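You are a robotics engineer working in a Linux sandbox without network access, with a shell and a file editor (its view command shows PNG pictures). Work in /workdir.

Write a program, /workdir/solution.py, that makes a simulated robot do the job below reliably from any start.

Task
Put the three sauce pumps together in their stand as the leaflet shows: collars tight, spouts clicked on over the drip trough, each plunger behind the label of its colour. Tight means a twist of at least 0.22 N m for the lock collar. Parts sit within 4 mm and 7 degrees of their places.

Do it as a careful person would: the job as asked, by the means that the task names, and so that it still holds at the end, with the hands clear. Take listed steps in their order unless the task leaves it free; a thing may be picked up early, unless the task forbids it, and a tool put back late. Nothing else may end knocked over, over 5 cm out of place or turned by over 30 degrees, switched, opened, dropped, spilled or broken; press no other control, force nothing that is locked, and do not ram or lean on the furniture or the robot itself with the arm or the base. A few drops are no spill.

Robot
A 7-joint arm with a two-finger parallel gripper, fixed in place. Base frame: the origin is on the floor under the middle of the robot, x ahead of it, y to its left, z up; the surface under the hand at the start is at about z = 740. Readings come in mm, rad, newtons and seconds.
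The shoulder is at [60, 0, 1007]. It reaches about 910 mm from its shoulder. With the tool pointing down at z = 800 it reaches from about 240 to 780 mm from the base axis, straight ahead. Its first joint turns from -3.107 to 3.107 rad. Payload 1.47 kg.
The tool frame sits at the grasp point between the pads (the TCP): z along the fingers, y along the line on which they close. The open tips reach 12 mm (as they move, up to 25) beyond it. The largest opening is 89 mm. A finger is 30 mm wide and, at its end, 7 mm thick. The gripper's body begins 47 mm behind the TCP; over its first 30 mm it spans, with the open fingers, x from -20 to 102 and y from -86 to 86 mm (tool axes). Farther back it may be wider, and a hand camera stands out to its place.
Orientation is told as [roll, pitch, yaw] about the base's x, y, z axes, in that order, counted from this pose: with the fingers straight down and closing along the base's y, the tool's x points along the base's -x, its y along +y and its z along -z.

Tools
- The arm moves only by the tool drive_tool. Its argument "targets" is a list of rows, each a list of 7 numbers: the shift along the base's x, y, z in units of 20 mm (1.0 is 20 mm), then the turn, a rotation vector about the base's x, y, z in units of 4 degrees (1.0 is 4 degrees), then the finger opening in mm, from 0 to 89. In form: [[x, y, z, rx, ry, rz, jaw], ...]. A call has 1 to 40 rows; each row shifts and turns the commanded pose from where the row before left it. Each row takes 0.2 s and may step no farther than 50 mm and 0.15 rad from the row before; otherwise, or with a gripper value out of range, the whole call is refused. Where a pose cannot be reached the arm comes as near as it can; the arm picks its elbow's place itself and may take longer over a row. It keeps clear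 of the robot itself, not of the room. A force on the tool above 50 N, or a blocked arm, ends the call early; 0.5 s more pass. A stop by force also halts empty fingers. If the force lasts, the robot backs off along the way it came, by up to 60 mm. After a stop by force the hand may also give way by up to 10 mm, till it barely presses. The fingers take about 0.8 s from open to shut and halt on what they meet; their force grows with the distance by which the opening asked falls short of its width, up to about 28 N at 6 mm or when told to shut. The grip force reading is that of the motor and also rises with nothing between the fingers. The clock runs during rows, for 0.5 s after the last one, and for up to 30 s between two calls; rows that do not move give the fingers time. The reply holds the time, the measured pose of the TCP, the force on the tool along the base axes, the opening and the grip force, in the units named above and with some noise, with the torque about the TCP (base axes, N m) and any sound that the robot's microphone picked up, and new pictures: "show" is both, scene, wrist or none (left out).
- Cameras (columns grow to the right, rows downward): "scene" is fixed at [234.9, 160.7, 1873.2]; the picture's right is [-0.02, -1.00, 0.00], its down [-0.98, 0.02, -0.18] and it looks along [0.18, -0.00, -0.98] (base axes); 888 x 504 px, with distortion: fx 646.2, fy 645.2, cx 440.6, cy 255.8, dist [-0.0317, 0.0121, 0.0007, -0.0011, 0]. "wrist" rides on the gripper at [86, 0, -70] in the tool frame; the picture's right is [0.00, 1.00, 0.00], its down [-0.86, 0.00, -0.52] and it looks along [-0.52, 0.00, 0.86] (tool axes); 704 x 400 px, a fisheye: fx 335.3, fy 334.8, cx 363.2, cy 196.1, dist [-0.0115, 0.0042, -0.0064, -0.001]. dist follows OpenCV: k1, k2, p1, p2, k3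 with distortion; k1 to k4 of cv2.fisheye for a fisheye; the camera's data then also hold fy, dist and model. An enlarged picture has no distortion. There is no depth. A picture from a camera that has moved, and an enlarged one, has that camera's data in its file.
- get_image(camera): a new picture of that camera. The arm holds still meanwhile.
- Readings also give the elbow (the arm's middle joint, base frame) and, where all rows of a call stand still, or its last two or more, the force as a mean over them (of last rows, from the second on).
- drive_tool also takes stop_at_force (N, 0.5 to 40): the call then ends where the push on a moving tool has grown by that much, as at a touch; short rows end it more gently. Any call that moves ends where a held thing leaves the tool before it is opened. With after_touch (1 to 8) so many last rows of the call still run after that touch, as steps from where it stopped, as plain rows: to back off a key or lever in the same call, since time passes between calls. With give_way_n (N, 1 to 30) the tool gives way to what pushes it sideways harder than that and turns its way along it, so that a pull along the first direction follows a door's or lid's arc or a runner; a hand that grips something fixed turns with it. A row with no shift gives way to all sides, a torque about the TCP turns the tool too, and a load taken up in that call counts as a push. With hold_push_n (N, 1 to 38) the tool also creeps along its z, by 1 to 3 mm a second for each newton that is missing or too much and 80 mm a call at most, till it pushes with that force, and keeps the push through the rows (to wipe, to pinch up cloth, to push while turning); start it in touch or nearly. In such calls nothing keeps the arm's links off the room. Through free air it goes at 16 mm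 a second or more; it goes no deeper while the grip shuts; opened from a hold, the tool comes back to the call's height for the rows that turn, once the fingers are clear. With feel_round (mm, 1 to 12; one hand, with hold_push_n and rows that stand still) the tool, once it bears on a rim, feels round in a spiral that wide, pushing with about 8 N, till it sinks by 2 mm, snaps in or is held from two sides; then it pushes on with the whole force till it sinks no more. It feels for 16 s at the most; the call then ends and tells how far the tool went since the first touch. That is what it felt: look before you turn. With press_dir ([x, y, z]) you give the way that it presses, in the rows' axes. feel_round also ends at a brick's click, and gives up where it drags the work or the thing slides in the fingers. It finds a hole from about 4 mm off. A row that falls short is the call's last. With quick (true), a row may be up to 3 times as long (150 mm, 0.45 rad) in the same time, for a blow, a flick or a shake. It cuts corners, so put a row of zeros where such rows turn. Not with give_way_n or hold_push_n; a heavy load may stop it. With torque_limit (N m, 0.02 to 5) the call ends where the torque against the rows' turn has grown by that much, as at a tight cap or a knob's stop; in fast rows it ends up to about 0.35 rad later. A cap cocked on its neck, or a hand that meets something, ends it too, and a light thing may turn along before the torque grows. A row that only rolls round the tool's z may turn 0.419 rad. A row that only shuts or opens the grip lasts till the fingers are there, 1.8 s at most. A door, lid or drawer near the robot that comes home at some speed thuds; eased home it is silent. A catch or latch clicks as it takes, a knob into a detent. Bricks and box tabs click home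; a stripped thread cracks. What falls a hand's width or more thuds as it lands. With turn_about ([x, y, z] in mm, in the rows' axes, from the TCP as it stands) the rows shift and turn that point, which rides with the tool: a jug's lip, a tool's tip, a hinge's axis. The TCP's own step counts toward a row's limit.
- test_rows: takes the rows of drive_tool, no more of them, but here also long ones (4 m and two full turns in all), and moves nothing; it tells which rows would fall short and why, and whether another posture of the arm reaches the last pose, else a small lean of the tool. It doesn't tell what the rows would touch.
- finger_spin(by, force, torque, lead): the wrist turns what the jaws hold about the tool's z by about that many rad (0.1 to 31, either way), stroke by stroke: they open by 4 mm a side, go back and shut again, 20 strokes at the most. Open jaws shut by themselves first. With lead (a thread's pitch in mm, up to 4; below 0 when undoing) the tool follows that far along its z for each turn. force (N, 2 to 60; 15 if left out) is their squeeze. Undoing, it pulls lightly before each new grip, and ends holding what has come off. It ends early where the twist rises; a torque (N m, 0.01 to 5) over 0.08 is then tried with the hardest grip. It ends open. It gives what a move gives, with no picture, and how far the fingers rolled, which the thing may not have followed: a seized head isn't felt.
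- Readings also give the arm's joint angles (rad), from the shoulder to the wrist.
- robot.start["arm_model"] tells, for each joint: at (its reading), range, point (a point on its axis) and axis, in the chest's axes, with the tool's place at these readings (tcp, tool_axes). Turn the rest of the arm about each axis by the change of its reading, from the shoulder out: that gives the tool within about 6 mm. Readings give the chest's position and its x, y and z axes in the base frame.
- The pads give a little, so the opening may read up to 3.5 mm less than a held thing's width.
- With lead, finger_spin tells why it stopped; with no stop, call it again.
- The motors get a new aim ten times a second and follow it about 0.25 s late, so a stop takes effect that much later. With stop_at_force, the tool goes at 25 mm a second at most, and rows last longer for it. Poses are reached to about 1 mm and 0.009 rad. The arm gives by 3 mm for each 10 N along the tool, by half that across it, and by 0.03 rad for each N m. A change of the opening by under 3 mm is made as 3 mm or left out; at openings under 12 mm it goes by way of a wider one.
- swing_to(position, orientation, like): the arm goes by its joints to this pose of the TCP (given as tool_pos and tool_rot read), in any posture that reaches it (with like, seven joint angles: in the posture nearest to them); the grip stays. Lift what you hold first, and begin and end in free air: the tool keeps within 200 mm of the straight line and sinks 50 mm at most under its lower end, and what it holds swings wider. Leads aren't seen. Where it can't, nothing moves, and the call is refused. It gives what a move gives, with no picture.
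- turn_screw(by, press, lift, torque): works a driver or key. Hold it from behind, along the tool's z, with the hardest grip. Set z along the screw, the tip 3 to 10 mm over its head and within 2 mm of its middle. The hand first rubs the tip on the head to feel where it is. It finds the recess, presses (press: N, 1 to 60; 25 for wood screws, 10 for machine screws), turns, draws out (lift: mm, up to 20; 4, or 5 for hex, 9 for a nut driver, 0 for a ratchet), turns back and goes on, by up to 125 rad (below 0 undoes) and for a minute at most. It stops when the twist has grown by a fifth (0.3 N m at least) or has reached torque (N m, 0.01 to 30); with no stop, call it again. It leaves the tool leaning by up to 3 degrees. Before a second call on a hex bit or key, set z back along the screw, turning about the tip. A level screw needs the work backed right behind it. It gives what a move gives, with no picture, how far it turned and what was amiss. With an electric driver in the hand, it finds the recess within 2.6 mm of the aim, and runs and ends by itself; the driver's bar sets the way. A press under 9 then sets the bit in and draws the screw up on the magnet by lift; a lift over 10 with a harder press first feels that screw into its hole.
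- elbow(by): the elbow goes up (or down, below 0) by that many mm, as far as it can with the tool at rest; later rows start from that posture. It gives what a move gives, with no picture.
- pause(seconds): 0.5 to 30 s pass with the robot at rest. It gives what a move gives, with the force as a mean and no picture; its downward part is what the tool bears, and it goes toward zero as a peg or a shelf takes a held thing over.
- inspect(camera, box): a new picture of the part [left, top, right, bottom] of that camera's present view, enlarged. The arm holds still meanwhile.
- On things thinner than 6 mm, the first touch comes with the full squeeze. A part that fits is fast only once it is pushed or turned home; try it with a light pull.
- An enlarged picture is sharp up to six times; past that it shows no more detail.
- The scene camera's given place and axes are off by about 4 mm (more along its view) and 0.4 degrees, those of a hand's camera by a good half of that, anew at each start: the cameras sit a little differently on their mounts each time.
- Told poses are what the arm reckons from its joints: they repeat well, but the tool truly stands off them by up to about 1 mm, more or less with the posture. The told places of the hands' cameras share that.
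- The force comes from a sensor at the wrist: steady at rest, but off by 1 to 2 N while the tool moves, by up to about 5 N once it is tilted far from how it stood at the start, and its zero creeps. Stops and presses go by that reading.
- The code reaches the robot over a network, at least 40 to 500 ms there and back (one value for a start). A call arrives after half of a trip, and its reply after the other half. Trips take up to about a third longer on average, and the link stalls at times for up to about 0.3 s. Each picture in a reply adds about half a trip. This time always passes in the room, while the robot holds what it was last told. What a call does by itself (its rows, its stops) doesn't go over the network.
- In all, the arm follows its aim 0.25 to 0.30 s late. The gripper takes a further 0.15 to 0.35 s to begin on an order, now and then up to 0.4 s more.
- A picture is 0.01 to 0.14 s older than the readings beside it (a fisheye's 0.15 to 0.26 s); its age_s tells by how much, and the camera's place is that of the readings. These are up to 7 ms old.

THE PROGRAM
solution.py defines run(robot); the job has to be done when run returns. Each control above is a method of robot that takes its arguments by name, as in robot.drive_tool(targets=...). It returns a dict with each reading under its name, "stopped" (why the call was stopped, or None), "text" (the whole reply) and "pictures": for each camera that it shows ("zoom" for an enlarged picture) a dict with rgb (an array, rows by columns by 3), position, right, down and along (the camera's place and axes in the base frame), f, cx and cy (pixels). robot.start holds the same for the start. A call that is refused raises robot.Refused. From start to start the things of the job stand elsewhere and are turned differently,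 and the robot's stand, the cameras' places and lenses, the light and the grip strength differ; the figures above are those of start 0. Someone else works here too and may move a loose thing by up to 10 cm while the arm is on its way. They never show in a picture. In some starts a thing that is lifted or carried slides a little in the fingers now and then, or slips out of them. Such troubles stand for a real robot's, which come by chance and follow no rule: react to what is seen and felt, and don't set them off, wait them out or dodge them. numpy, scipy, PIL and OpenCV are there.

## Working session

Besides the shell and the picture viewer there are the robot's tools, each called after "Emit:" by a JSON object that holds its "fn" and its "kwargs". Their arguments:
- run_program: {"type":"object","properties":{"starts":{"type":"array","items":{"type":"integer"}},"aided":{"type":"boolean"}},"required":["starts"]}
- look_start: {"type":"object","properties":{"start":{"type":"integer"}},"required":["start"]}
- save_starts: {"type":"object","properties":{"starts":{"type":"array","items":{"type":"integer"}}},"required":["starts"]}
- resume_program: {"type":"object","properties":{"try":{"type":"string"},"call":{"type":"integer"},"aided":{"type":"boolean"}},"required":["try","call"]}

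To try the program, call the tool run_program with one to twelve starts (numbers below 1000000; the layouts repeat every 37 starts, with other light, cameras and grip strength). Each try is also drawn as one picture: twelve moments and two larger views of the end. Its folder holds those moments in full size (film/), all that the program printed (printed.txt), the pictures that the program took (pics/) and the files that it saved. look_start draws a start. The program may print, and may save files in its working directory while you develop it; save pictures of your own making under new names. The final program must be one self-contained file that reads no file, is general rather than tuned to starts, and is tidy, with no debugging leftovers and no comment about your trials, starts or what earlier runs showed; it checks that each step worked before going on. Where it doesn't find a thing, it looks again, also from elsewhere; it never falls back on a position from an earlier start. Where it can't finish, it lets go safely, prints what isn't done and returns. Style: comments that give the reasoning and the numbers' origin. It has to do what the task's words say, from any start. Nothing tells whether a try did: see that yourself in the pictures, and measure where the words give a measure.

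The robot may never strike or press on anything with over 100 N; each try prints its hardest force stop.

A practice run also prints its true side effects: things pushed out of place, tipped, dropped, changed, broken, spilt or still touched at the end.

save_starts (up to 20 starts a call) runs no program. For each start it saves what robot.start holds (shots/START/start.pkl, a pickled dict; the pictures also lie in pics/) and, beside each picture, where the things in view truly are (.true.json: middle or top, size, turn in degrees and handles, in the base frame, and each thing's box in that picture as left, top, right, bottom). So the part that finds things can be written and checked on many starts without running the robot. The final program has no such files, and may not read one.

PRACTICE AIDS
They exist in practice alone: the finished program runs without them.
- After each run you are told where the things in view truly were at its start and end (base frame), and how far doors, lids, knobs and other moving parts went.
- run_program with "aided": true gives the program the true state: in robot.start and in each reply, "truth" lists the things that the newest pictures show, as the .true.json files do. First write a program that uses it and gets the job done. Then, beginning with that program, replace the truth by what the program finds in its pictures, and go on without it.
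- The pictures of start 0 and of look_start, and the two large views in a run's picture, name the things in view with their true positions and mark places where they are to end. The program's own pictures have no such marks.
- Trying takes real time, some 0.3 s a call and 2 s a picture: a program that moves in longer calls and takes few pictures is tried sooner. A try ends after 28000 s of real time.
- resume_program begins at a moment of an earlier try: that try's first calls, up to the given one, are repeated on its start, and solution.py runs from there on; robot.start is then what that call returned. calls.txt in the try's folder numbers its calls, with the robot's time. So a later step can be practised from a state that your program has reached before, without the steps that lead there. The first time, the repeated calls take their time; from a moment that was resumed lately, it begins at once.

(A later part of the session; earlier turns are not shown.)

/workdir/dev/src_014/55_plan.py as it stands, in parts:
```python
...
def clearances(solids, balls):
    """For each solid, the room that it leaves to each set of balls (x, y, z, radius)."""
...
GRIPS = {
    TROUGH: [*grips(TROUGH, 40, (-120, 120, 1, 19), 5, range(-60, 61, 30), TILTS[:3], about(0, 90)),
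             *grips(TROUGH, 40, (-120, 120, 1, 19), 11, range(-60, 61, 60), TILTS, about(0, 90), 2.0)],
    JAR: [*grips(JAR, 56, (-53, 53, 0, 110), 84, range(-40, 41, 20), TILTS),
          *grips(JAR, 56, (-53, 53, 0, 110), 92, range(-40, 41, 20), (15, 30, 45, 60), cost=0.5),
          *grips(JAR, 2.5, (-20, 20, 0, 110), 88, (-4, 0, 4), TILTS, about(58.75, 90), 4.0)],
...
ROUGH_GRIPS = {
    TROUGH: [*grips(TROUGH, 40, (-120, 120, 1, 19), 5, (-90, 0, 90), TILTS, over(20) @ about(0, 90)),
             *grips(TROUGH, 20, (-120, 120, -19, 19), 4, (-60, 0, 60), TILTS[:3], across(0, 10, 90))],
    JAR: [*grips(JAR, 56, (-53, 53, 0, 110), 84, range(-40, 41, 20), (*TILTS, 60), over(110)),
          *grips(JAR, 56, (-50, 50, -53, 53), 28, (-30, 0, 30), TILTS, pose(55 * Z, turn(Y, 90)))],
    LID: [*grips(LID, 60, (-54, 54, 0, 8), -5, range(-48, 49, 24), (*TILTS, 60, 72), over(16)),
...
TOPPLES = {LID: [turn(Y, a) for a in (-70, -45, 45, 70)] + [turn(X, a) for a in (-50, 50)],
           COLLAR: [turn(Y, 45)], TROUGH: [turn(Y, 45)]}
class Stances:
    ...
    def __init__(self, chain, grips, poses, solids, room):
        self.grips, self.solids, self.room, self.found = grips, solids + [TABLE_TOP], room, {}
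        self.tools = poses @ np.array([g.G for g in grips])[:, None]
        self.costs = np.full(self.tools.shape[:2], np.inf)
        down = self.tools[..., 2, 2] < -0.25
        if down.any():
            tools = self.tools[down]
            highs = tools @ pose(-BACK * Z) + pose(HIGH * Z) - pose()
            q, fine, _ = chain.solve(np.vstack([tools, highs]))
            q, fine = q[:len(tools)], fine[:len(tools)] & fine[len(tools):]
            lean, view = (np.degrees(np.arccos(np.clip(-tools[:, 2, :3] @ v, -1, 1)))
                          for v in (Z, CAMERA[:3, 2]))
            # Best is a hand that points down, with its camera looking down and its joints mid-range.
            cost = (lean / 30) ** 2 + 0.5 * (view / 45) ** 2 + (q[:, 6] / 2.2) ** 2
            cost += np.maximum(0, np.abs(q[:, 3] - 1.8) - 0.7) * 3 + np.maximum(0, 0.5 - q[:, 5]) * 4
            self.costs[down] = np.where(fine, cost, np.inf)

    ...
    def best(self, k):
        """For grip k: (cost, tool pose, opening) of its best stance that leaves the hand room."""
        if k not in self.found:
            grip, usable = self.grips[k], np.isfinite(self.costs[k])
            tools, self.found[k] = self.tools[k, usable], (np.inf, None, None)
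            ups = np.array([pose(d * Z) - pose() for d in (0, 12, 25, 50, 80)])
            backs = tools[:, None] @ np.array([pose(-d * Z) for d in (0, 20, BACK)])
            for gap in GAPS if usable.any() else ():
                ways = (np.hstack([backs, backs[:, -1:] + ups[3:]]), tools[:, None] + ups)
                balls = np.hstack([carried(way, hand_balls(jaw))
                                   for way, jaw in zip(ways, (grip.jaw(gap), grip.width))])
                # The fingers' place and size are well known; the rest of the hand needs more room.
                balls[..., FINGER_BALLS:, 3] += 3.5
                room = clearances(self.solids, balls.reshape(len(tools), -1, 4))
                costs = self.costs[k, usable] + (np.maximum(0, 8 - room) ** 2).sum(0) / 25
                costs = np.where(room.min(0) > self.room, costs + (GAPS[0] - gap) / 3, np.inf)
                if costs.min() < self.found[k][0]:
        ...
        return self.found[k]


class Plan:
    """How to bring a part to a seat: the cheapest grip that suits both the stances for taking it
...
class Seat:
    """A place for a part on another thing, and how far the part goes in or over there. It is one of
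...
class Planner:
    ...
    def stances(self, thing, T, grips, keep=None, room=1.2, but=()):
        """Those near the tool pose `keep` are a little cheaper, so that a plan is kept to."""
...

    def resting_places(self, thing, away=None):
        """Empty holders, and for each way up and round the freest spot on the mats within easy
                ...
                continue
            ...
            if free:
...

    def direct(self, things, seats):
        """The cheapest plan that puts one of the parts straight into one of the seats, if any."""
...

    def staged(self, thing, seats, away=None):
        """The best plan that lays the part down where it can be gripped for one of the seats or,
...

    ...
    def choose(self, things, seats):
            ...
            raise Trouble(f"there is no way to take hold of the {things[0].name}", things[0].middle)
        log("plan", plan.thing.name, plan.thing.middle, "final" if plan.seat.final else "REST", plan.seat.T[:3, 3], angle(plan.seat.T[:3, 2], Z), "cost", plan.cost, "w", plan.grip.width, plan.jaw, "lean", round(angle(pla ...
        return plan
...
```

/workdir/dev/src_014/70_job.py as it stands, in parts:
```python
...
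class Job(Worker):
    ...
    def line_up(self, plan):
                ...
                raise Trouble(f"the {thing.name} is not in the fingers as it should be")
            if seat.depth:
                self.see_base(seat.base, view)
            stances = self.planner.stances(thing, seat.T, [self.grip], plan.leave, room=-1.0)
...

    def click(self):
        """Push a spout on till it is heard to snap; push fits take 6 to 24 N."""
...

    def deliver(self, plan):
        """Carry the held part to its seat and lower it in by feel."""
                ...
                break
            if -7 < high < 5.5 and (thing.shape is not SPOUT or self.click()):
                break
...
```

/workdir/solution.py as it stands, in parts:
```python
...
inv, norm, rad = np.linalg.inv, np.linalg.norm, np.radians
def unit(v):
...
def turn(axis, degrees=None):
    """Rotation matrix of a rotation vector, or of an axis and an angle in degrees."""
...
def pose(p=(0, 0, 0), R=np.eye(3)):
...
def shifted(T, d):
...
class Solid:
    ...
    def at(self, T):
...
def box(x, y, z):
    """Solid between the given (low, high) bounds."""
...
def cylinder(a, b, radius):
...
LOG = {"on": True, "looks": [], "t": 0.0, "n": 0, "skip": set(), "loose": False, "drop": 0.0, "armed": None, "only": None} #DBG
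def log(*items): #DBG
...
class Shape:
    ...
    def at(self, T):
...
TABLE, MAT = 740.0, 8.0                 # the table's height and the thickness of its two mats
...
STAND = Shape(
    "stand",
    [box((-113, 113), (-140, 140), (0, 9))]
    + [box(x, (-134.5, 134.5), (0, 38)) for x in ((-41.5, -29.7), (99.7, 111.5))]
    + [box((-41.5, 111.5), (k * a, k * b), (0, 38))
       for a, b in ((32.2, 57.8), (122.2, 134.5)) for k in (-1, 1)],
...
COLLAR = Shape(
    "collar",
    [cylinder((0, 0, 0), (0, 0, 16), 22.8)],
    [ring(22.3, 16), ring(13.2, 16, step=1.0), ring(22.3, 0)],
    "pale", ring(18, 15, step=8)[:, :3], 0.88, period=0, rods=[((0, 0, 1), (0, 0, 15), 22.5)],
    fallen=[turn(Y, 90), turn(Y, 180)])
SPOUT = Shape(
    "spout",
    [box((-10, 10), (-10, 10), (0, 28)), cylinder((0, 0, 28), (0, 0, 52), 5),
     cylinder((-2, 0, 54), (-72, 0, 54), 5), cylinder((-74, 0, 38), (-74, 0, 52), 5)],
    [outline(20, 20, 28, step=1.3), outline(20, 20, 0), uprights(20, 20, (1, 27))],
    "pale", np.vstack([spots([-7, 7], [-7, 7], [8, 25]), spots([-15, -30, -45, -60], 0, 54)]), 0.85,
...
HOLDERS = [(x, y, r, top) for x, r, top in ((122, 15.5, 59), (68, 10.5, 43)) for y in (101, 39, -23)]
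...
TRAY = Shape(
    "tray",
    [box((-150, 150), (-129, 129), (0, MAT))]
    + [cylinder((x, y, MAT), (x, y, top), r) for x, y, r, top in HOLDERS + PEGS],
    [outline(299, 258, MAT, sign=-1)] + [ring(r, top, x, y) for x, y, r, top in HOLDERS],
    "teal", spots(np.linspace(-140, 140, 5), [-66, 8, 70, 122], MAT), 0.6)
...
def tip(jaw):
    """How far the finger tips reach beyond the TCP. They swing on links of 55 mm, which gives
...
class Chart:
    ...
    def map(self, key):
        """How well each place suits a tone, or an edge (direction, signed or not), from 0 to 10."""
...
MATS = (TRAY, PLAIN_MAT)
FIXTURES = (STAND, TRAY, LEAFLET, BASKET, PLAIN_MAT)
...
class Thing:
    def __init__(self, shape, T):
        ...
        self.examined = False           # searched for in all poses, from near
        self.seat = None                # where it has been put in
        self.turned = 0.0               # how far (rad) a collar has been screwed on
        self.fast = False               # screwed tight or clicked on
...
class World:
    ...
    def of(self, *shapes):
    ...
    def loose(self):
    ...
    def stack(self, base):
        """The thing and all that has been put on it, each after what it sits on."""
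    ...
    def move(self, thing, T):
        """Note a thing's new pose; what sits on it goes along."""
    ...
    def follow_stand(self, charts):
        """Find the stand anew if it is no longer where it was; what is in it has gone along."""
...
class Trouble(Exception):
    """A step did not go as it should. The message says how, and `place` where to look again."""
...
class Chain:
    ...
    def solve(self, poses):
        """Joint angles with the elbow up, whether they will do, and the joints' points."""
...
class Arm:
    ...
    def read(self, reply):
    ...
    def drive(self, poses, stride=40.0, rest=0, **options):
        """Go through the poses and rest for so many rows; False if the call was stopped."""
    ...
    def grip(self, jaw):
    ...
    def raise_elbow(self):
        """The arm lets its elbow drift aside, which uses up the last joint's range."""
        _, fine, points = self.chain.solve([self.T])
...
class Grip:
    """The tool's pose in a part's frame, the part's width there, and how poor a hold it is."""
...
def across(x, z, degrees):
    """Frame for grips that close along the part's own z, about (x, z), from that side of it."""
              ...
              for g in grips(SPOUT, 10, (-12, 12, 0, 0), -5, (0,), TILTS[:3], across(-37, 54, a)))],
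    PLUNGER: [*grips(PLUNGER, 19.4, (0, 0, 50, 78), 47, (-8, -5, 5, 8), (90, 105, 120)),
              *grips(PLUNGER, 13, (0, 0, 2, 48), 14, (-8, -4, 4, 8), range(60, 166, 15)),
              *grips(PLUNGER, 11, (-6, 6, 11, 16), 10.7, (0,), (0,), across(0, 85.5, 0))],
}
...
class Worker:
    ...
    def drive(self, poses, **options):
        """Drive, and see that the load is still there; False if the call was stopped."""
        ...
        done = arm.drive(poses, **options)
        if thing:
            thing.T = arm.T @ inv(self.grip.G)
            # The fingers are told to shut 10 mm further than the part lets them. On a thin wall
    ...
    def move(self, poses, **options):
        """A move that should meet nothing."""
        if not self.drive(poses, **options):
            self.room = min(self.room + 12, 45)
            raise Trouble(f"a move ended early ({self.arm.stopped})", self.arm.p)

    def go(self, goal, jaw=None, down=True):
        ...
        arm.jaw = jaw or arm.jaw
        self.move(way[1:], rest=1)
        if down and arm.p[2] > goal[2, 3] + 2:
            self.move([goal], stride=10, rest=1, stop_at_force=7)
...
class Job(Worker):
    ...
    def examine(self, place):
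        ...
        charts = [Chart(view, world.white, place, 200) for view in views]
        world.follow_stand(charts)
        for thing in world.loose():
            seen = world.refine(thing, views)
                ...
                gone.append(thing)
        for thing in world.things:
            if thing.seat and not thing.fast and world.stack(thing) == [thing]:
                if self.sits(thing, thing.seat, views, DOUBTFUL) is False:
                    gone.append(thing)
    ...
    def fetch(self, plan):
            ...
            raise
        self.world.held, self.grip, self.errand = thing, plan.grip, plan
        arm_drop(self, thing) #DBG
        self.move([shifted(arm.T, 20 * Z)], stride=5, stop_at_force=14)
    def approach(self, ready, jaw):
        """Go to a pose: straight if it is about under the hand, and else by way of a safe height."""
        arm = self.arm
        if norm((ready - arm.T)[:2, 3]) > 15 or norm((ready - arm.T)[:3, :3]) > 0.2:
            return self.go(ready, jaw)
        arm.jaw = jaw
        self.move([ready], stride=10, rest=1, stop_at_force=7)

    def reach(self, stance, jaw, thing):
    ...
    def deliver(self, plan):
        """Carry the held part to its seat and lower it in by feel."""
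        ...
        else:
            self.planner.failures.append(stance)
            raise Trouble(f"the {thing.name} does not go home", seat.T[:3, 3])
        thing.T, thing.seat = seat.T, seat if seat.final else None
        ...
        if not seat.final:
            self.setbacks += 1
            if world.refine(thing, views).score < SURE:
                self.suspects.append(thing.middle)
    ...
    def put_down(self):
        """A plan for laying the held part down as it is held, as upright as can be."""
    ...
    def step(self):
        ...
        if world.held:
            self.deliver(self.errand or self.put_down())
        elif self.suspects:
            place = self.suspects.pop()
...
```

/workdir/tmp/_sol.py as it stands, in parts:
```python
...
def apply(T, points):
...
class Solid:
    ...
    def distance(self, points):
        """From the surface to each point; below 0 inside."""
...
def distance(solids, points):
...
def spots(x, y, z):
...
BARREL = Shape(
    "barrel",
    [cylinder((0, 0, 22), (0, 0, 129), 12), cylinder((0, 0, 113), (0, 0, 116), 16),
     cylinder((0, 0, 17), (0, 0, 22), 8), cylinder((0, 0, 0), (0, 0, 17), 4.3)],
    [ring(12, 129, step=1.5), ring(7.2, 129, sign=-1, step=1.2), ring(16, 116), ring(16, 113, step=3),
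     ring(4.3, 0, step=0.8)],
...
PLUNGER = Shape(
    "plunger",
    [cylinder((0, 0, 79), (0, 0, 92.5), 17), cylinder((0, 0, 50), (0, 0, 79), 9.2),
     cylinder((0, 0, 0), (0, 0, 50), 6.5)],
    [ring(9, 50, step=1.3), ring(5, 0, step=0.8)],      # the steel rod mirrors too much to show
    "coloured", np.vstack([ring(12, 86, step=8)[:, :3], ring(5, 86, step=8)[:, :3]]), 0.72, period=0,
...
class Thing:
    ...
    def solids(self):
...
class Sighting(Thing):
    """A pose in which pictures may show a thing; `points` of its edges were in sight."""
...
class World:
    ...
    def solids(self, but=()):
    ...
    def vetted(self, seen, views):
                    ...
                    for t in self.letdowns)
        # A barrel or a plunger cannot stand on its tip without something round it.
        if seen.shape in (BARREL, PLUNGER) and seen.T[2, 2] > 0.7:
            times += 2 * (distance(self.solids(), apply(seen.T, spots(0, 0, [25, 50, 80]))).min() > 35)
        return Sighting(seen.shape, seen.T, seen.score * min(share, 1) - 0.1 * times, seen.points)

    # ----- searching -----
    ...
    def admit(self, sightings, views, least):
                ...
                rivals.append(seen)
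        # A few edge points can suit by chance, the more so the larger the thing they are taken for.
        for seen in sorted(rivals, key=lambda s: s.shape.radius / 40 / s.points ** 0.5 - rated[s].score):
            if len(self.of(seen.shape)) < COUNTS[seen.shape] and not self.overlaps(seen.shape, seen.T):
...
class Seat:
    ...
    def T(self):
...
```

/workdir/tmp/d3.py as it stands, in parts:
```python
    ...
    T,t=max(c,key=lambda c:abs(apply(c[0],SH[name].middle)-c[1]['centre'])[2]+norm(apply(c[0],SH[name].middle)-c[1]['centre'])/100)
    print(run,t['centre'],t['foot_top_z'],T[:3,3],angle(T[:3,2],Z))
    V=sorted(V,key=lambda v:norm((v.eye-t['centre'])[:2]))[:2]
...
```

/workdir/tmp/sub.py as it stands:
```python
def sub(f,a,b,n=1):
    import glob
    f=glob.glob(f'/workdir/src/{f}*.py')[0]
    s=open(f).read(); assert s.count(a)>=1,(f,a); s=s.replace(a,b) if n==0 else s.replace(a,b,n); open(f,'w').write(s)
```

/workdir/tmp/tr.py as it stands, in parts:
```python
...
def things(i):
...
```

```bash
cd /workdir && python3 - <<'E'
import sys; sys.path.insert(0,'tmp')
from sub import sub
from tr import things
for i in range(37):
    o=[(t['name'][-7:],t['centre'],t['tilt'],t['foot_top_z'][0]) for t in things(i) if ('barrel' in t['name'] or 'plunger' in t['name']) and (t['foot_top_z'][0]<747 or t['tilt']>3)]
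    if o: print(i,o)
sub('40_','''        # A barrel or a plunger cannot stand on its tip without something round it.
        if seen.shape in (BARREL, PLUNGER) and seen.T[2, 2] > 0.7:
            times += 2 * (distance(self.solids(), apply(seen.T, spots(0, 0, [25, 50, 80]))).min() > 35)
        return Sighting(seen.shape, seen.T, seen.score * min(share, 1) - 0.1 * times, seen.points)
''','''        doubt = 0.1 * times + 0.5 * max(0, 1 - seen.points / 80)        # a few points suit by chance
        return Sighting(seen.shape, seen.T, seen.score * min(share, 1) - doubt, seen.points)
''')
sub('40_','''        # A few edge points can suit by chance, the more so the larger the thing they are taken for.
''','''        # The larger a thing, the more of it has to be seen.
''')
E
(python3 tmp/d2.py 014_start{85,90,93} 013_start56 > tmp/o1 &  python3 tmp/d2.py 014_start{96,80,107} 013_start59 > tmp/o2; wait; cat tmp/o1 tmp/o2 | cut -c1-330)
```

```text
0 [(' barrel', [641.0, -280.0, 804.0], 0, 740.0)]
1 [(' barrel', [720.0, 216.0, 804.0], 0, 740.0), (' barrel', [718.0, 17.0, 804.0], 0, 740.0), (' barrel', [767.0, 175.0, 804.0], 0, 740.0)]
2 [(' barrel', [735.0, 306.0, 804.0], 0, 740.0), (' barrel', [664.0, 371.0, 804.0], 0, 740.0)]
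3 [('plunger', [430.0, 240.0, 752.0], 82, 724.0), (' barrel', [734.0, 233.0, 804.0], 0, 740.0)]
4 [(' barrel', [829.0, 135.0, 804.0], 0, 740.0), (' barrel', [778.0, 272.0, 804.0], 0, 740.0)]
5 [(' barrel', [688.0, 251.0, 804.0], 0, 740.0), (' barrel', [674.0, 51.0, 804.0], 0, 740.0), (' barrel', [773.0, 186.0, 804.0], 0, 740.0)]
6 [(' barrel', [756.0, 208.0, 804.0], 0, 740.0), (' barrel', [727.0, 31.0, 804.0], 0, 740.0)]
7 [(' barrel', [734.0, 210.0, 804.0], 0, 740.0)]
8 [(' barrel', [809.0, 212.0, 804.0], 0, 740.0)]
10 [(' barrel', [706.0, 262.0, 804.0], 0, 740.0)]
11 [(' barrel', [704.0, 257.0, 804.0], 0, 740.0), ('plunger', [559.0, 192.0, 760.0], 82, 734.0)]
12 [(' barrel', [598.0, -210.0, 804.0], 0, 740.0)]
13 [(' barrel', [605.0, -307.0, 804.0], 0, 740.0), (' barrel', [631.0, -369.0, 804.0], 0, 740.0)]
14 [(' barrel', [730.0, 24.0, 804.0], 0, 740.0), (' barrel', [761.0, 191.0, 804.0], 0, 740.0)]
15 [(' barrel', [712.0, 319.0, 804.0], 0, 740.0), (' barrel', [641.0, 261.0, 804.0], 0, 740.0)]
16 [(' barrel', [781.0, 255.0, 804.0], 0, 740.0), (' barrel', [777.0, 331.0, 754.0], 87, 729.0)]
17 [(' barrel', [635.0, -320.0, 804.0], 0, 740.0)]
18 [(' barrel', [684.0, -220.0, 804.0], 0, 740.0)]
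19 [(' barrel', [677.0, 310.0, 754.0], 87, 731.0), (' barrel', [803.0, 307.0, 754.0], 87, 733.0)]
20 [(' barrel', [745.0, 52.0, 804.0], 0, 740.0)]
21 [(' barrel', [769.0, 242.0, 804.0], 0, 740.0)]
22 [(' barrel', [707.0, 253.0, 804.0], 0, 740.0), (' barrel', [744.0, 167.0, 804.0], 0, 740.0)]
23 [(' barrel', [743.0, 280.0, 804.0], 0, 740.0)]
24 [(' barrel', [829.0, 203.0, 804.0], 0, 740.0)]
25 [(' barrel', [673.0, -211.0, 804.0], 0, 740.0)]
26 [(' barrel', [560.0, -337.0, 804.0], 0, 740.0), (' barrel', [678.0, -239.0, 804.0], 0, 740.0)]
27 [(' barrel', [808.0, 207.0, 804.0], 0, 740.0)]
28 [(' barrel', [826.0, 323.0, 804.0], 0, 740.0)]
29 [(' barrel', [782.0, 286.0, 804.0], 0, 740.0)]
30 [(' barrel', [647.0, 87.0, 804.0], 0, 740.0), (' barrel', [723.0, 212.0, 804.0], 0, 740.0), (' barrel', [649.0, 270.0, 804.0], 0, 740.0)]
31 [(' barrel', [628.0, -290.0, 804.0], 0, 740.0)]
32 [(' barrel', [689.0, 329.0, 804.0], 0, 740.0)]
33 [(' barrel', [745.0, 273.0, 804.0], 0, 740.0), ('plunger', [653.0, 192.0, 761.0], 85, 741.0)]
34 [(' barrel', [659.0, 315.0, 754.0], 87, 734.0), (' barrel', [737.0, 173.0, 804.0], 0, 740.0), (' barrel', [716.0, 230.0, 804.0], 0, 740.0)]
35 [(' barrel', [626.0, -375.0, 804.0], 0, 740.0), (' barrel', [516.0, -440.0, 804.0], 0, 740.0)]
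36 [(' barrel', [730.0, 171.0, 804.0], 0, 740.0), (' barrel', [721.0, 29.0, 804.0], 0, 740.0)]
014_start85 26s 3 [('brown plunger', 0)] {} ['lid [-0.  1.  5.] -0', 'yellow plunger [-2.  1.  7.] 0'] [('mat', [69, 612]), ('leaf', [484, 610]), ('bask', [876, 126])] [1.17, 0.99, 0.51, 0.95, 1.18, 1.1, 0.83, 1.08, 1.2, 0.78, 0.99, 0.71]
014_start90 34s 4 [('barrel', 0)] {} ['jar [-0.  6. -0.] 0'] [('mat', [140, 612]), ('leaf', [566, 597]), ('bask', [946, 125])] [1.18, 1.09, 0.68, 1.13, 1.15, 1.07, 0.86, 1.01, 1.09, 0.8, 1.0, 0.76]
014_start93 37s 4 [('barrel', 0), ('barrel', 1)] {} [] [('leaf', [546, 548]), ('bask', [910, 88]), ('mat', [102, 558])] [1.22, 1.02, 0.97, 1.1, 1.06, 0.82, 1.01, 0.98, 0.96, 1.01, 0.77, 1.37]
013_start56 44s 4 [('barrel', 0), ('barrel', 1)] {} ['lid [ 65. -63.   1.] -0'] [('leaf', [547, 548]), ('bask', [911, 88]), ('mat', [102, 556])] [1.23, 0.94, 0.91, 1.12, 0.96, 0.8, 0.99, 1.04, 0.93, 1.01, 0.76, 1.14]
014_start96 31s 4 [] {} [] [('mat', [94, 555]), ('leaf', [507, 569]), ('bask', [910, 90])] [1.05, 1.05, 0.64, 1.08, 1.17, 1.01, 0.77, 0.95, 1.01, 0.8, 0.93, 0.71]
014_start80 33s 4 [] {} [] [('leaf', [549, 525]), ('bask', [946, 53]), ('mat', [135, 522])] [1.15, 0.89, 1.1, 1.1, 1.0, 0.82, 0.91, 1.12, 0.79, 0.98, 0.75, 0.86]
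014_start107 37s 4 [('brown plunger', 0)] {} [] [('leaf', [550, 603]), ('bask', [945, 123]), ('mat', [154, 607])] [1.15, 0.98, 1.14, 1.08, 0.99, 0.89, 1.0, 1.2, 0.84, 1.01, 0.8, 1.54]
013_start59 35s 4 [] {} ['jar [-3.  5. -1.] 0'] [('mat', [94, 555]), ('leaf', [505, 570]), ('bask', [910, 90])] [1.15, 1.03, 0.62, 1.17, 1.04, 1.1, 0.93, 1.01, 1.08, 0.87, 1.01, 0.79]
```

```bash
cd /workdir && python3 - <<'E'
import sys; sys.path.insert(0,'tmp')
from sub import sub
# ---- planner
sub('55_','''        self.costs = np.full(self.tools.shape[:2], np.inf)
''','''        self.costs = np.full(self.tools.shape[:2], np.inf)
        self.forearms = np.full((*self.tools.shape[:2], 4, 4), 58.0)       # as balls
''')
sub('55_','''            q, fine, _ = chain.solve(np.vstack([tools, highs]))
            q, fine = q[:len(tools)], fine[:len(tools)] & fine[len(tools):]
''','''            q, fine, points = chain.solve(np.vstack([tools, highs]))
            q, fine = q[:len(tools)], fine[:len(tools)] & fine[len(tools):]
            elbow, wrist = points[:len(tools), 3:4], points[:len(tools), 5:6]
            self.forearms[down, :, :3] = wrist + unit(elbow - wrist) * [[0], [60], [120], [180]]
''')
sub('55_','''                room = clearances(self.solids, balls.reshape(len(tools), -1, 4))
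''','''                balls = np.hstack([balls.reshape(len(tools), -1, 4), self.forearms[k, usable]])
                room = clearances(self.solids, balls)
''')
s=open('src/55_plan.py').read()
a=s.index('    def resting_places(self'); b=s.index('    def direct(self')
s=s[:a]+'''    def strays(self):
        """The loose things that have come down in or on the stand."""
        stand = box((-113, 113), (-140, 140), (0, 300)).at(self.world.of(STAND)[0].T)
        return [t for t in self.world.loose() if stand.distance(t.skin).min() < -3]

    def resting_places(self, thing, away=None):
        """Empty holders, and for each way up and round the freest spot on the mats within easy
        reach. `away` is a point to keep clear of."""
        shape, world, seats = thing.shape, self.world, []
        others = [s for s in world.solids([thing]) if s.top > TABLE + MAT + 3]
        others += [] if away is None else [cylinder(away - 200 * Z, away + 200 * Z, 110)]
        for tray, (x, y, radius, top) in itertools.product(world.of(TRAY), HOLDERS):
            above = apply(tray.T, spots(x, y, [top + 20, top + 50]))
            if shape is (BARREL if radius > 12 else PLUNGER) and distance(others, above).min() > 12:
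                seats.append(Seat(shape, tray, pose((x, y, MAT)), top - MAT))
        grid = spots(*[range(-105, 106, 21)] * 2, MAT)
        # A barrel or a plunger would hardly stay on its tip.
        lays = shape.rests[shape in (BARREL, PLUNGER):] + [*map(shape.laid, TOPPLES.get(shape, ()))]
        for lay, yaw in itertools.product(lays, range(0, 360, 45)):
            T, free = pose(R=turn(Z, yaw)) @ lay, []
            if lay[2, 2] > 0.999 and yaw >= max(shape.period, 1):
                continue
            skin = apply(T, shape.skin[::1 + len(shape.skin) // 45])
            skins = grid[:, None] + np.vstack([skin, skin + 30 * Z, skin + 70 * Z])     # on its way
            for mat in world.of(*MATS):
                room = distance(others, apply(mat.T, skins)).min(1)
                reach = norm((apply(mat.T, grid) - self.chain.shoulder)[:, :2], axis=1)
                ease = np.minimum(room, 70) - np.abs(reach - 480) / 4
                ease -= [40 * sum(norm((T[:3, 3] - p)[:2]) < 70 for T in self.failures)
                         for p in apply(mat.T, grid)]
                fits = (np.abs(skins) < mat.solids[0].half + [0, 0, 1e3] - 4).all((1, 2)) & (room > 15)
                free += [(e, mat, p) for e, p in zip(ease[fits], grid[fits])]
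            if free:
                _, mat, p = max(free, key=lambda spot: spot[0])
                seats.append(Seat(shape, mat, shifted(T, p)))
        return seats

    def holding(self, thing, but=()):
        """The cost of just taking hold of the part, if those things were out of the way."""
        takes = self.stances(thing, thing.T, GRIPS[thing.shape] + ROUGH_GRIPS[thing.shape], but=but)
        return Plan(thing, None, takes, takes).cost

'''+s[b:]
a=s.index('    def staged(self'); b=s.index('        log("plan"')
s=s[:a]+'''    def staged(self, thing, seats=(), away=None):
        """The best plan that lays the part down where it can be gripped for one of the seats or,
        failing that, lays it down as upright as can be. None if it cannot be moved."""
        if thing.moves > 3 or self.holding(thing) == np.inf:
            return None
        shape, best, limit = thing.shape, None, np.inf
        grips = GRIPS[shape] + ROUGH_GRIPS[shape]
        takes = self.stances(thing, thing.T, grips)
        leaves = [self.stances(thing, s.T, GRIPS[shape]) for s in seats if s.colour == thing.colour]
        for place in self.resting_places(thing, away):
            if place.depth and norm((place.T - thing.T)[:3, 3]) < 15:       # it is in that holder
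                continue
            plan = Plan(thing, place, takes, self.stances(thing, place.T, grips), limit)
            if plan.cost < np.inf:
                topples = any(np.allclose(place.offset[2, :3], R[2]) for R in TOPPLES.get(shape, ()))
                onward = 40 if topples else 80 - 30 * place.T[2, 2] - 20 * (place.T[2, 2] > 0.99)
                if leaves and not topples:
                    between = self.stances(thing, place.T, GRIPS[shape])
                    onward = min(Plan(thing, None, between, last, limit - plan.cost).cost
                                 for last in leaves)
                    onward = min(onward, 80 - 30 * place.T[2, 2])
                if plan.cost + onward < limit:
                    best, limit = plan, plan.cost + onward
        return best

    def make_room(self, thing):
        """A plan that moves away what keeps the hand from the part, if any. That can be a part
        that has been put in, as long as it is free to come out again."""
        near = [t for t in self.world.things
                if t is not thing and t.shape not in FIXTURES and not t.fast and not t.turned
                and self.world.stack(t) == [t] and distance(t.solids, thing.skin).min() < 90]
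        if self.holding(thing, near) > self.holding(thing) - 1:
            return None
        near.sort(key=lambda t: (self.holding(thing, [t]) + 5 * bool(t.seat),
                                 distance(t.solids, thing.skin).min()))
        return next(filter(None, (self.staged(t, away=thing.middle) for t in near)), None)

    def choose(self, things, seats):
        """The plan for the next part or, first, for what has to be done so that there is one."""
        def clearing(thing):
            return self.staged(thing, away=thing.middle) or self.make_room(thing)

        strays = self.strays()
        plan = next(filter(None, (clearing(t) for t in strays if t not in things)), None)
        things = [t for t in things if t in strays and t.moves < 2] or things
        plan = plan or self.direct(things, seats)
        # A cost of 25 is that of a hand that lies almost level, or of a stance that keeps failing.
        if plan is None or (plan.seat.final and plan.cost > 25):
            things = [plan.thing] if plan else things
            ways = itertools.chain((self.staged(t, seats) for t in things), map(self.make_room, things))
            plan = next(filter(None, ways), plan)
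        if plan is None:
            self.world.letdowns += [Thing(t.shape, t.T) for t in things]
            raise Trouble(f"there is no way to take hold of the {things[0].name}", things[0].middle)
'''+s[b:]
open('src/55_plan.py','w').write(s)
sub('40_','''        self.seat = None                # where it has been put in
''','''        self.moves = 0                  # how often it has been laid down for a new grip
        self.seat = None                # where it has been put in
''')
# ---- arm
sub('50_','> 90:','> 60:')
sub('50_','''"""The arm lets its elbow drift aside, which uses up the last joint's range."""''','''"""The arm lets its elbow drift aside, which uses up the last joint's range and brings the
        forearm down among the things."""''')
sub('60_','''        if not self.drive(poses, **options):
            self.room = min(self.room + 12, 45)
            raise Trouble(f"a move ended early ({self.arm.stopped})", self.arm.p)
''','''        arm = self.arm
        if not self.drive(poses, **options):
            self.room = min(self.room + 12, 45)
            raise Trouble(f"a move ended early ({arm.stopped})", arm.p)
        return not len(poses) or norm(poses[-1][:3, 3] - arm.p) < 10
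''')
sub('60_','''"""A move that should meet nothing."""''','''"""A move that should meet nothing; False if the arm fell short of its end."""''')
sub('60_','''        if thing:
            load = apply(inv(self.grip.G), thing.shape.skin)''','''        balls = np.vstack([balls, (0, 0, -247, 125)])       # the wrist, whichever way it is turned
        if thing:
            load = apply(inv(self.grip.G), thing.shape.skin)''')
sub('60_','''        self.move(way[1:], rest=1)
''','''        there = self.move(way[1:], rest=1)
        arm.raise_elbow()
        if not there and not self.move(way[-1:], stride=10, rest=1, stop_at_force=7):
            raise Trouble("the arm does not reach there")
''')
# ---- job
sub('70_','''        world.follow_stand(charts)
''','''        steady, stand = world.follow_stand(charts), world.of(STAND)[0]
        if not steady and norm(place - stand.middle) > 1:
            self.suspects.append(stand.middle)
''')
sub('70_','''        for thing in world.things:
            if thing.seat and not thing.fast and world.stack(thing) == [thing]:
''','''        for thing in world.things if steady else ():
            # The collar hides its barrel and holds it down.
            covered = any(t.seat and t.seat.base is thing.seat.base for t in world.of(COLLAR)
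                          if thing.shape is BARREL and thing.seat)
            if thing.seat and not thing.fast and not covered and world.stack(thing) == [thing]:
''')
sub('70_','''        self.world.held, self.grip, self.errand = thing, plan.grip, plan
''','''        self.world.held, self.grip, self.errand, thing.seat = thing, plan.grip, plan, None
''')
sub('70_','''            self.setbacks += 1
            if world.refine''','''            self.setbacks, thing.moves = self.setbacks + 1, thing.moves + 1
            if world.refine''')
sub('70_','''            self.planner.failures.append(stance)
            raise Trouble(f"the {thing.name} does not go home", seat.T[:3, 3])''','''            raise Trouble(f"the {thing.name} does not go home", seat.T[:3, 3])''')
sub('70_','''            self.deliver(self.errand or self.put_down())
''','''            plan = self.errand or self.put_down()
            try:
                self.deliver(plan)
            except Trouble:
                if world.held and plan.leave is not None:
                    self.planner.failures.append(plan.leave)
                raise
''')
E
cat src/*.py > solution.py; python3 tmp/fake.py 90 107 2>&1 | grep -vE "gripped|lowered|refined|sits|base|load|spun" | cut -c1-170 | tail -70
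```

```text
===== 107
[0 p0] plan drip trough [644.0, 103.7, 757.9] final [308.4, 328.4, 748.1] 0.23 cost 3.92 w 40 54.0 lean 0 0 twist 35 83
[32 p0]   arm [308.4, 328.4, 776.7] 40 [0, 0, 0] touch ['heard: snap']
[36 p0] plan jar [268.6, 612.7, 802.4] final [456.6, 352.0, 747.8] 0.0 cost 1.0 w 56 70.0 lean 0 0 twist -21 4
[68 p0]   arm [456.6, 352.0, 853.4] 56 [0, 0, 0] touch ['heard: snap']
[71 p0] plan jar [200.1, 668.8, 802.3] final [391.9, 414.6, 747.8] 0.0 cost 1.74 w 56 70.0 lean 0 0 twist -28 -6
[102 p0]   arm [378.0, 400.2, 853.4] 56 [0, 0, 0] touch ['heard: snap']
[106 p0] plan jar [153.3, 737.9, 802.6] final [327.3, 477.2, 747.8] 0.0 cost 1.72 w 56 70.0 lean 15 15 twist -36 -15
[135 p0]   arm [323.4, 473.2, 856.6] 56 [0, 0, 0] touch ['heard: snap']
[139 p0] plan lid [174.8, 495.4, 762.7] final [456.6, 352.0, 850.3] 0.0 cost 4.06 w 60 74.0 lean 0 0 twist -26 4
[167 p0]   arm [456.6, 352.0, 880.1] 60 [0, 0, 0] touch ['heard: snap']
[171 p0] plan lid [106.1, 551.1, 762.3] final [391.9, 414.6, 850.3] 0.0 cost 4.09 w 60 74.0 lean 0 0 twist -35 -5
[199 p0]   arm [391.9, 414.6, 880.1] 60 [0, 0, 0] touch ['heard: snap']
[202 p0] plan lid [8.5, 615.4, 761.8] final [327.3, 477.2, 850.3] 0.0 cost 5.04 w 60 74.0 lean 0 0 twist 127 -15
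[235 p0]   arm [327.3, 477.2, 880.1] 60 [0, 0, 0] touch ['heard: snap']
[239 p0] plan barrel [588.9, 331.1, 812.4] final [339.8, 490.1, 766.3] 0.0 cost 1.02 w 24 38.0 lean 0 0 twist -2 1
[271 p0]   arm [341.4, 493.0, 909.2] 24 [0, 0, 0] touch ['heard: snap']
[274 p0] plan barrel [676.6, 243.4, 812.3] final [404.4, 427.5, 766.3] 0.0 cost 1.02 w 24 38.0 lean 0 0 twist -7 -5
[307 p0]   arm [404.4, 427.5, 909.2] 24 [0, 0, 0] touch ['heard: snap']
[311 p0] plan barrel [743.5, 271.8, 804.1] final [469.1, 364.9, 766.3] 0.0 cost 1.22 w 24 38.0 lean 15 15 twist -7 4
[342 p0]   arm [469.2, 365.0, 912.2] 24 [0, 0, 0] touch ['heard: snap']
[346 p0] plan collar [465.5, 121.2, 755.5] final [339.8, 490.1, 876.0] 0.0 cost 2.11 w 45.6 59.6 lean 0 0 twist -17 1
[375 p0]   arm [339.8, 490.1, 903.2] 45.6 [0, 0, 0] touch ['heard: snap']
[443 p0]   arm [339.8, 490.1, 903.7] 59.6 [0, 0, 0] the twist at the wrist rose to the torque asked for []
[447 p0] plan collar [421.8, 165.3, 755.6] final [404.4, 427.5, 876.0] 0.0 cost 2.11 w 45.6 59.6 lean 0 0 twist 5 -5
[475 p0]   arm [407.9, 431.1, 903.2] 45.6 [0, 0, 0] touch ['heard: snap']
[543 p0]   arm [404.4, 427.5, 903.7] 59.6 [0, 0, 0] the twist at the wrist rose to the torque asked for []
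[547 p0] plan collar [500.8, 62.9, 755.5] final [469.1, 364.9, 876.0] 0.0 cost 2.12 w 45.6 59.6 lean 0 0 twist -8 4
[576 p0]   arm [469.1, 364.9, 903.2] 45.6 [0, 0, 0] touch ['heard: snap']
[644 p0]   arm [469.1, 364.9, 903.7] 59.6 [0, 0, 0] the twist at the wrist rose to the torque asked for []
[648 p0] plan spout [575.3, 142.4, 777.4] final [299.4, 448.5, 865.8] 0.0 cost 2.77 w 20 34.0 lean 16 15 twist 28 -16
[676 p0]   arm [289.4, 438.1, 900.8] 20 [0, 0, 0] touch ['heard: snap']
[680 p0] plan spout [487.5, 230.0, 777.4] final [364.1, 385.8, 865.8] 0.0 cost 3.31 w 20 34.0 lean 15 15 twist 16 -6
[708 p0]   arm [354.0, 375.5, 900.8] 20 [0, 0, 0] touch ['heard: snap']
[712 p0] plan spout [531.1, 186.8, 777.1] final [428.7, 323.2, 865.8] 0.0 cost 3.49 w 20 34.0 lean 15 15 twist 20 5
[739 p0]   arm [418.7, 312.8, 900.8] 20 [0, 0, 0] touch ['heard: snap']
[743 p0] plan red plunger [550.6, 293.1, 794.5] final [339.8, 490.1, 846.8] 0.0 cost 0.99 w 34 48.0 lean 0 0 twist 15 1
[772 p0]   arm [339.8, 490.1, 946.2] 34 [0, 0, 0] touch ['heard: snap']
[776 p0] plan yellow plunger [594.4, 249.0, 794.7] final [404.4, 427.5, 846.8] 0.0 cost 0.97 w 34 48.0 lean 0 0 twist 4 -5
[805 p0]   arm [404.4, 427.5, 946.2] 34 [0, 0, 0] touch ['heard: snap']
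[809 p0] TROUBLE there is no way to take hold of the brown plunger
Trying again: there is no way to take hold of the brown plunger.
[820 p0] TROUBLE there is no way to take hold of the brown plunger
Trying again: there is no way to take hold of the brown plunger.
[829 p0] TROUBLE there is no way to take hold of the brown plunger
Trying again: there is no way to take hold of the brown plunger.
[839 p0] TROUBLE there is no way to take hold of the brown plunger
Trying again: there is no way to take hold of the brown plunger.
[848 p0] TROUBLE there is no way to take hold of the brown plunger
Trying again: there is no way to take hold of the brown plunger.
[857 p0] TROUBLE there is no way to take hold of the brown plunger
Trying again: there is no way to take hold of the brown plunger.
[867 p0] TROUBLE there is no way to take hold of the brown plunger
Trying again: there is no way to take hold of the brown plunger.
[876 p0] TROUBLE there is no way to take hold of the brown plunger
Trying again: there is no way to take hold of the brown plunger.
[886 p0] TROUBLE there is no way to take hold of the brown plunger
Trying again: there is no way to take hold of the brown plunger.
[895 p0] TROUBLE there is no way to take hold of the brown plunger
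Trying again: there is no way to take hold of the brown plunger.
[904 p0] TROUBLE there is no way to take hold of the brown plunger
Trying again: there is no way to take hold of the brown plunger.
[914 p0] TROUBLE there is no way to take hold of the brown plunger
Trying again: there is no way to take hold of the brown plunger.
[923 p0] TROUBLE there is no way to take hold of the brown plunger
Trying again: there is no way to take hold of the brown plunger.
[933 p0] TROUBLE there is no way to take hold of the brown plunger
Trying again: there is no way to take hold of the brown plunger.
STUCK too many attempts have failed
cpu 75 robot 933 unreach 0
```

```bash
cd /workdir && grep -n -i "spout" -A0 runs/014_start80/log.txt | sed -n 1,60p | cut -c1-200 | tail -32; awk 'NR>=168 && NR<=215' runs/014_start80/log.txt | grep -E "lowered|arm|gripped|firmer|felt" | cut -c1-170
```

```text
184:[945 p73] found spout [483.8, 153.8, 762.3] 28.38 0.86
--
186:[945 p73] plan spout [483.8, 153.8, 762.3] final [437.2, 253.2, 866.4] 0.0 cost 3.43 w 20 34.0 lean 13 15 twist 23 9
187:[980 p74] refined spout 1.0 [483.8, 154.0, 762.3] [-0.0, 0.2, 0.0] 29.18
188:[984 p75] refined spout 1.01 [483.6, 153.8, 762.2] [-0.2, -0.2, -0.1] 29.23
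--
190:[1000 p76] load spout 0.61 0.98 [-4.7, -0.0, 1.0] [0.1, 4.5, -0.1]
--
196:[1019 p77] load spout 1.09 1.09 [-0.6, 0.3, -0.2] [-0.7, -0.2, 0.1]
--
207:[1042 p78] load spout 0.96 0.96 [-0.3, -0.3, -0.1] [-0.4, -0.1, 0.1]
--
218:[1063 p78] TROUBLE the spout does not go home
219:[1070 p79] load spout 0.98 0.98 [0.8, -0.9, -0.2] [-0.1, 0.4, -0.1]
--
227:[1102 p83] plan spout [88.2, 478.6, 761.8] final [437.2, 252.6, 866.4] 0.0 cost 5.42 w 20 34.0 lean 44 15 twist 42 10
228:[1107 p84] refined spout 0.85 [85.5, 480.3, 762.2] [-2.6, 1.7, 0.4] 29.03
229:[1112 p85] refined spout 0.91 [85.4, 479.7, 761.8] [-0.1, -0.7, -0.4] 28.87
--
231:[1121 p85] TROUBLE the fingers stopped 23 mm short of the spout
--
233:[1139 p88] gone? spout [86.6, 479.7, 761.8] 0.78
--
238:[1139 p88] found spout [87.2, 479.4, 760.6] 26.56 0.82
--
240:[1139 p88] plan spout [87.2, 479.4, 760.6] final [433.7, 250.5, 866.6] 0.17 cost 3.81 w 20 34.0 lean 12 15 twist 41 9
241:[1172 p89] refined spout 0.89 [86.6, 480.1, 762.3] [-0.5, 0.8, 1.7] 28.98
242:[1177 p90] refined spout 0.94 [86.4, 479.8, 762.0] [-0.2, -0.3, -0.3] 28.88
--
244:[1194 p91] load spout 0.85 0.85 [-1.7, 0.3, 0.7] [-0.2, -0.2, 0.1]
--
250:[1211 p92] sits? spout 1.09 [0.1, -0.4, -1.9] 0.38 -0.13
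[900 p67]   arm [363.9, 306.4, 902.5] 20.1 [-0.2, -0.1, 0.9] stopped in row 11: the force on the tool changed by as much as was ask []
[900 p67] lowered [0.1, 0.4, 0.0] [-0.2, -0.1, 0.9]
[902 p67]   arm [364.2, 306.5, 902.4] 20.1 [0.3, 0.1, 1.9] stopped in row 5: the force on the tool changed by as much as was aske []
[904 p67]   arm [364.4, 306.2, 900.5] 20.1 [-0.5, -0.5, 1.3] stopped in row 7: the force on the tool changed by as much as was aske ['heard: snap']
[927 p70] gripped [-0.1, -0.1, -0.6] 20.1 [0.1, 0.4, 0.0]
[930 p70]   arm [502.7, 173.5, 872.4] 9.9 [0.3, -0.3, 0.1] stopped in row 4: the held thing left the tool; the commanded pose is  []
[994 p75] gripped [-0.1, -0.1, -0.1] 20.1 [0.3, -0.3, 0.1]
[1009 p76]   arm [450.7, 265.4, 900.4] 20.1 [-0.6, -0.6, 0.4] stopped in row 10: the force on the tool changed by as much as was ask []
[1009 p76] lowered [-0.5, 0.4, -0.1] [-0.6, -0.6, 0.4]
[1011 p76]   arm [450.8, 265.3, 900.3] 20.1 [-0.6, -0.4, 2.4] stopped in row 5: the force on the tool changed by as much as was aske []
[1013 p76]   arm [450.8, 265.3, 900.2] 20.1 [-0.4, -0.4, 3.2] stopped in row 6: the force on the tool changed by as much as was aske []
[1028 p77]   arm [451.8, 267.3, 905.7] 20.1 [0.3, 0.4, 0.1] stopped in row 8: the force on the tool changed by as much as was aske []
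[1028 p77] firmer [-0.7, 0.2, 5.6] [0.3, 0.4, 0.1]
[1031 p77]   arm [451.1, 265.8, 899.5] 20.1 [0.3, 0.0, 1.6] stopped in row 9: it sank and bears again, or is held from two sides;  []
[1031 p77] felt [-1.4, -1.3, -0.6] [0.3, 0.0, 1.6]
[1032 p77]   arm [451.1, 265.8, 899.4] 20.1 [-0.3, -0.6, 2.5] stopped in row 3: the force on the tool changed by as much as was aske []
[1032 p77] lowered [-1.4, -1.3, -0.7] [-0.3, -0.6, 2.5]
[1034 p77]   arm [451.1, 265.9, 899.4] 20.1 [-0.2, 0.0, 3.3] stopped in row 5: the force on the tool changed by as much as was aske []
[1036 p77]   arm [451.1, 265.9, 899.4] 20.1 [-0.1, -0.5, 2.9] stopped in row 6: the force on the tool changed by as much as was aske []
[1038 p77]   arm [451.2, 266.0, 899.2] 20.1 [-0.4, -0.8, 3.5] stopped in row 7: the force on the tool changed by as much as was aske []
[1051 p78]   arm [452.7, 266.8, 906.2] 20.1 [0.1, -0.2, 0.3] stopped in row 7: the force on the tool changed by as much as was aske []
[1051 p78] firmer [-0.1, -0.1, 6.4] [0.1, -0.2, 0.3]
[1054 p78]   arm [451.1, 266.0, 899.5] 20.1 [0.3, -0.1, 0.9] stopped in row 10: it sank and bears again, or is held from two sides; []
[1054 p78] felt [-1.7, -0.9, -0.3] [0.3, -0.1, 0.9]
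[1055 p78]   arm [451.1, 266.0, 899.4] 20.1 [-0.2, -0.5, 2.5] stopped in row 3: the force on the tool changed by as much as was aske []
[1055 p78] lowered [-1.7, -0.9, -0.4] [-0.2, -0.5, 2.5]
[1057 p78]   arm [451.2, 265.9, 899.4] 20.1 [-0.4, -0.4, 2.8] stopped in row 5: the force on the tool changed by as much as was aske []
```

```bash
cd /workdir && python3 - <<'E'
import sys; sys.path.insert(0,'tmp')
from sub import sub
sub('55_','*grips(PLUNGER, 19.4, (0, 0, 50, 78)','*grips(PLUNGER, 18.5, (0, 0, 50, 78)')
sub('55_','*grips(PLUNGER, 11, (-6, 6, 11, 16), 10.7, (0,), (0,), across(0, 85.5, 0))]','*grips(PLUNGER, 13.5, (-6, 6, 11, 16), 10.2, (0,), (0,), across(0, 85.75, 0))]')
s=open('src/70_job.py').read()
a=s.index('    def click(self'); b=s.index('    def deliver(self')
s=s[:a]+'''    def click(self, seat):
        """Push a spout on till it is heard to snap; push fits take 6 to 24 N. It has to go on
        straight, so if it resists it is rocked about the line on which it can turn in the fingers."""
        arm, pivot = self.arm, pose(seat.T[:3, 3] + 5 * Z)
        upright = arm.T
        for force, tilt in ((12, 0), (19, 0), (21, 6), (21, -6), (21, 12), (21, -12), (27, 0)):
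            if "snap" not in arm.heard and force > 19:
                rocked = pivot @ pose(R=turn(upright[:3, 1], tilt)) @ inv(pivot) @ upright
                self.drive([shifted(rocked, 1.5 * Z)], stride=2, rest=1)
            if "snap" not in arm.heard:
                self.drive([shifted(arm.T, -18 * Z)], stride=2, stop_at_force=force)
                log("pushed", force, tilt, arm.p - upright[:3, 3], arm.heard) #DBG
        return "snap" in arm.heard

'''+s[b:]
open('src/70_job.py','w').write(s)
sub('70_','self.click())','self.click(seat))')
sub('70_','''            if seat.depth:
                self.see_base''','''            if LOG.get("tilt") and thing.shape is SPOUT and seat.final and not hasattr(thing, "bent"): thing.bent = LOG["rng"].choice([-10, -7, -4, 4, 7, 10]); log("bent", float(thing.bent)) #DBG
            if getattr(thing, "bent", 0) and seat.final: self.grip = Grip(pose(R=turn(Y, thing.bent)) @ self.grip.G, self.grip.width) #DBG
            if seat.depth:
                self.see_base''')
E
cat src/*.py > solution.py; (python3 tmp/fake.py 107 85 > tmp/o1 2>&1 & python3 tmp/fake.py 90 93 > tmp/o2 2>&1; wait; cat tmp/o1 tmp/o2 | grep -E "====|REST|TROUBLE|STUCK|DONE|cpu|UNREACH|faults|Error" | cut -c1-170 | uniq | head -50)
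```

```text
===== 107
[809 p0] plan brown plunger [652.4, 190.5, 760.6] REST [495.9, 131.5, 755.2] 81.92 cost 2.05 w 13.5 27.5 lean 8 8 twist 90 36
DONE
cpu 41 robot 891 unreach 0
===== 85
[0 p0]   route faults 4 23
[0 p0]    UNREACH [573.9, 102.4, 917.9] [0.1, -0.2, 0.0, 2.0, 0.0, 1.3, -3.0]
[692 p0] plan spout [417.7, 231.8, 777.3] REST [54.5, 512.8, 749.1] 0.31 cost 1.41 w 10 24.0 lean 0 0 twist 12 0
[757 p0] plan spout [462.5, 187.9, 777.5] REST [54.5, 512.8, 749.1] 0.31 cost 1.44 w 10 24.0 lean 0 0 twist 21 0
DONE
cpu 46 robot 939 unreach 1
===== 90
[139 p0]   route faults 4 16
[141 p0]    UNREACH [148.2, 497.6, 916.3] [1.1, -0.0, 0.0, 2.4, -1.8, 0.2, 2.0]
[310 p0] plan barrel [778.0, 332.3, 753.5] REST [140.6, 462.0, 758.9] 87.35 cost 3.45 w 24 38.0 lean 17 18 twist 30 51
DONE
cpu 46 robot 895 unreach 1
===== 93
[270 p0] plan barrel [677.2, 308.8, 753.2] REST [103.1, 528.8, 759.6] 87.54 cost 2.88 w 24 38.0 lean 3 2 twist -137 -45
[348 p0] plan barrel [802.9, 306.9, 753.9] REST [104.4, 437.7, 759.6] 87.47 cost 3.89 w 24 38.0 lean 17 18 twist 23 48
DONE
cpu 56 robot 940 unreach 0
```

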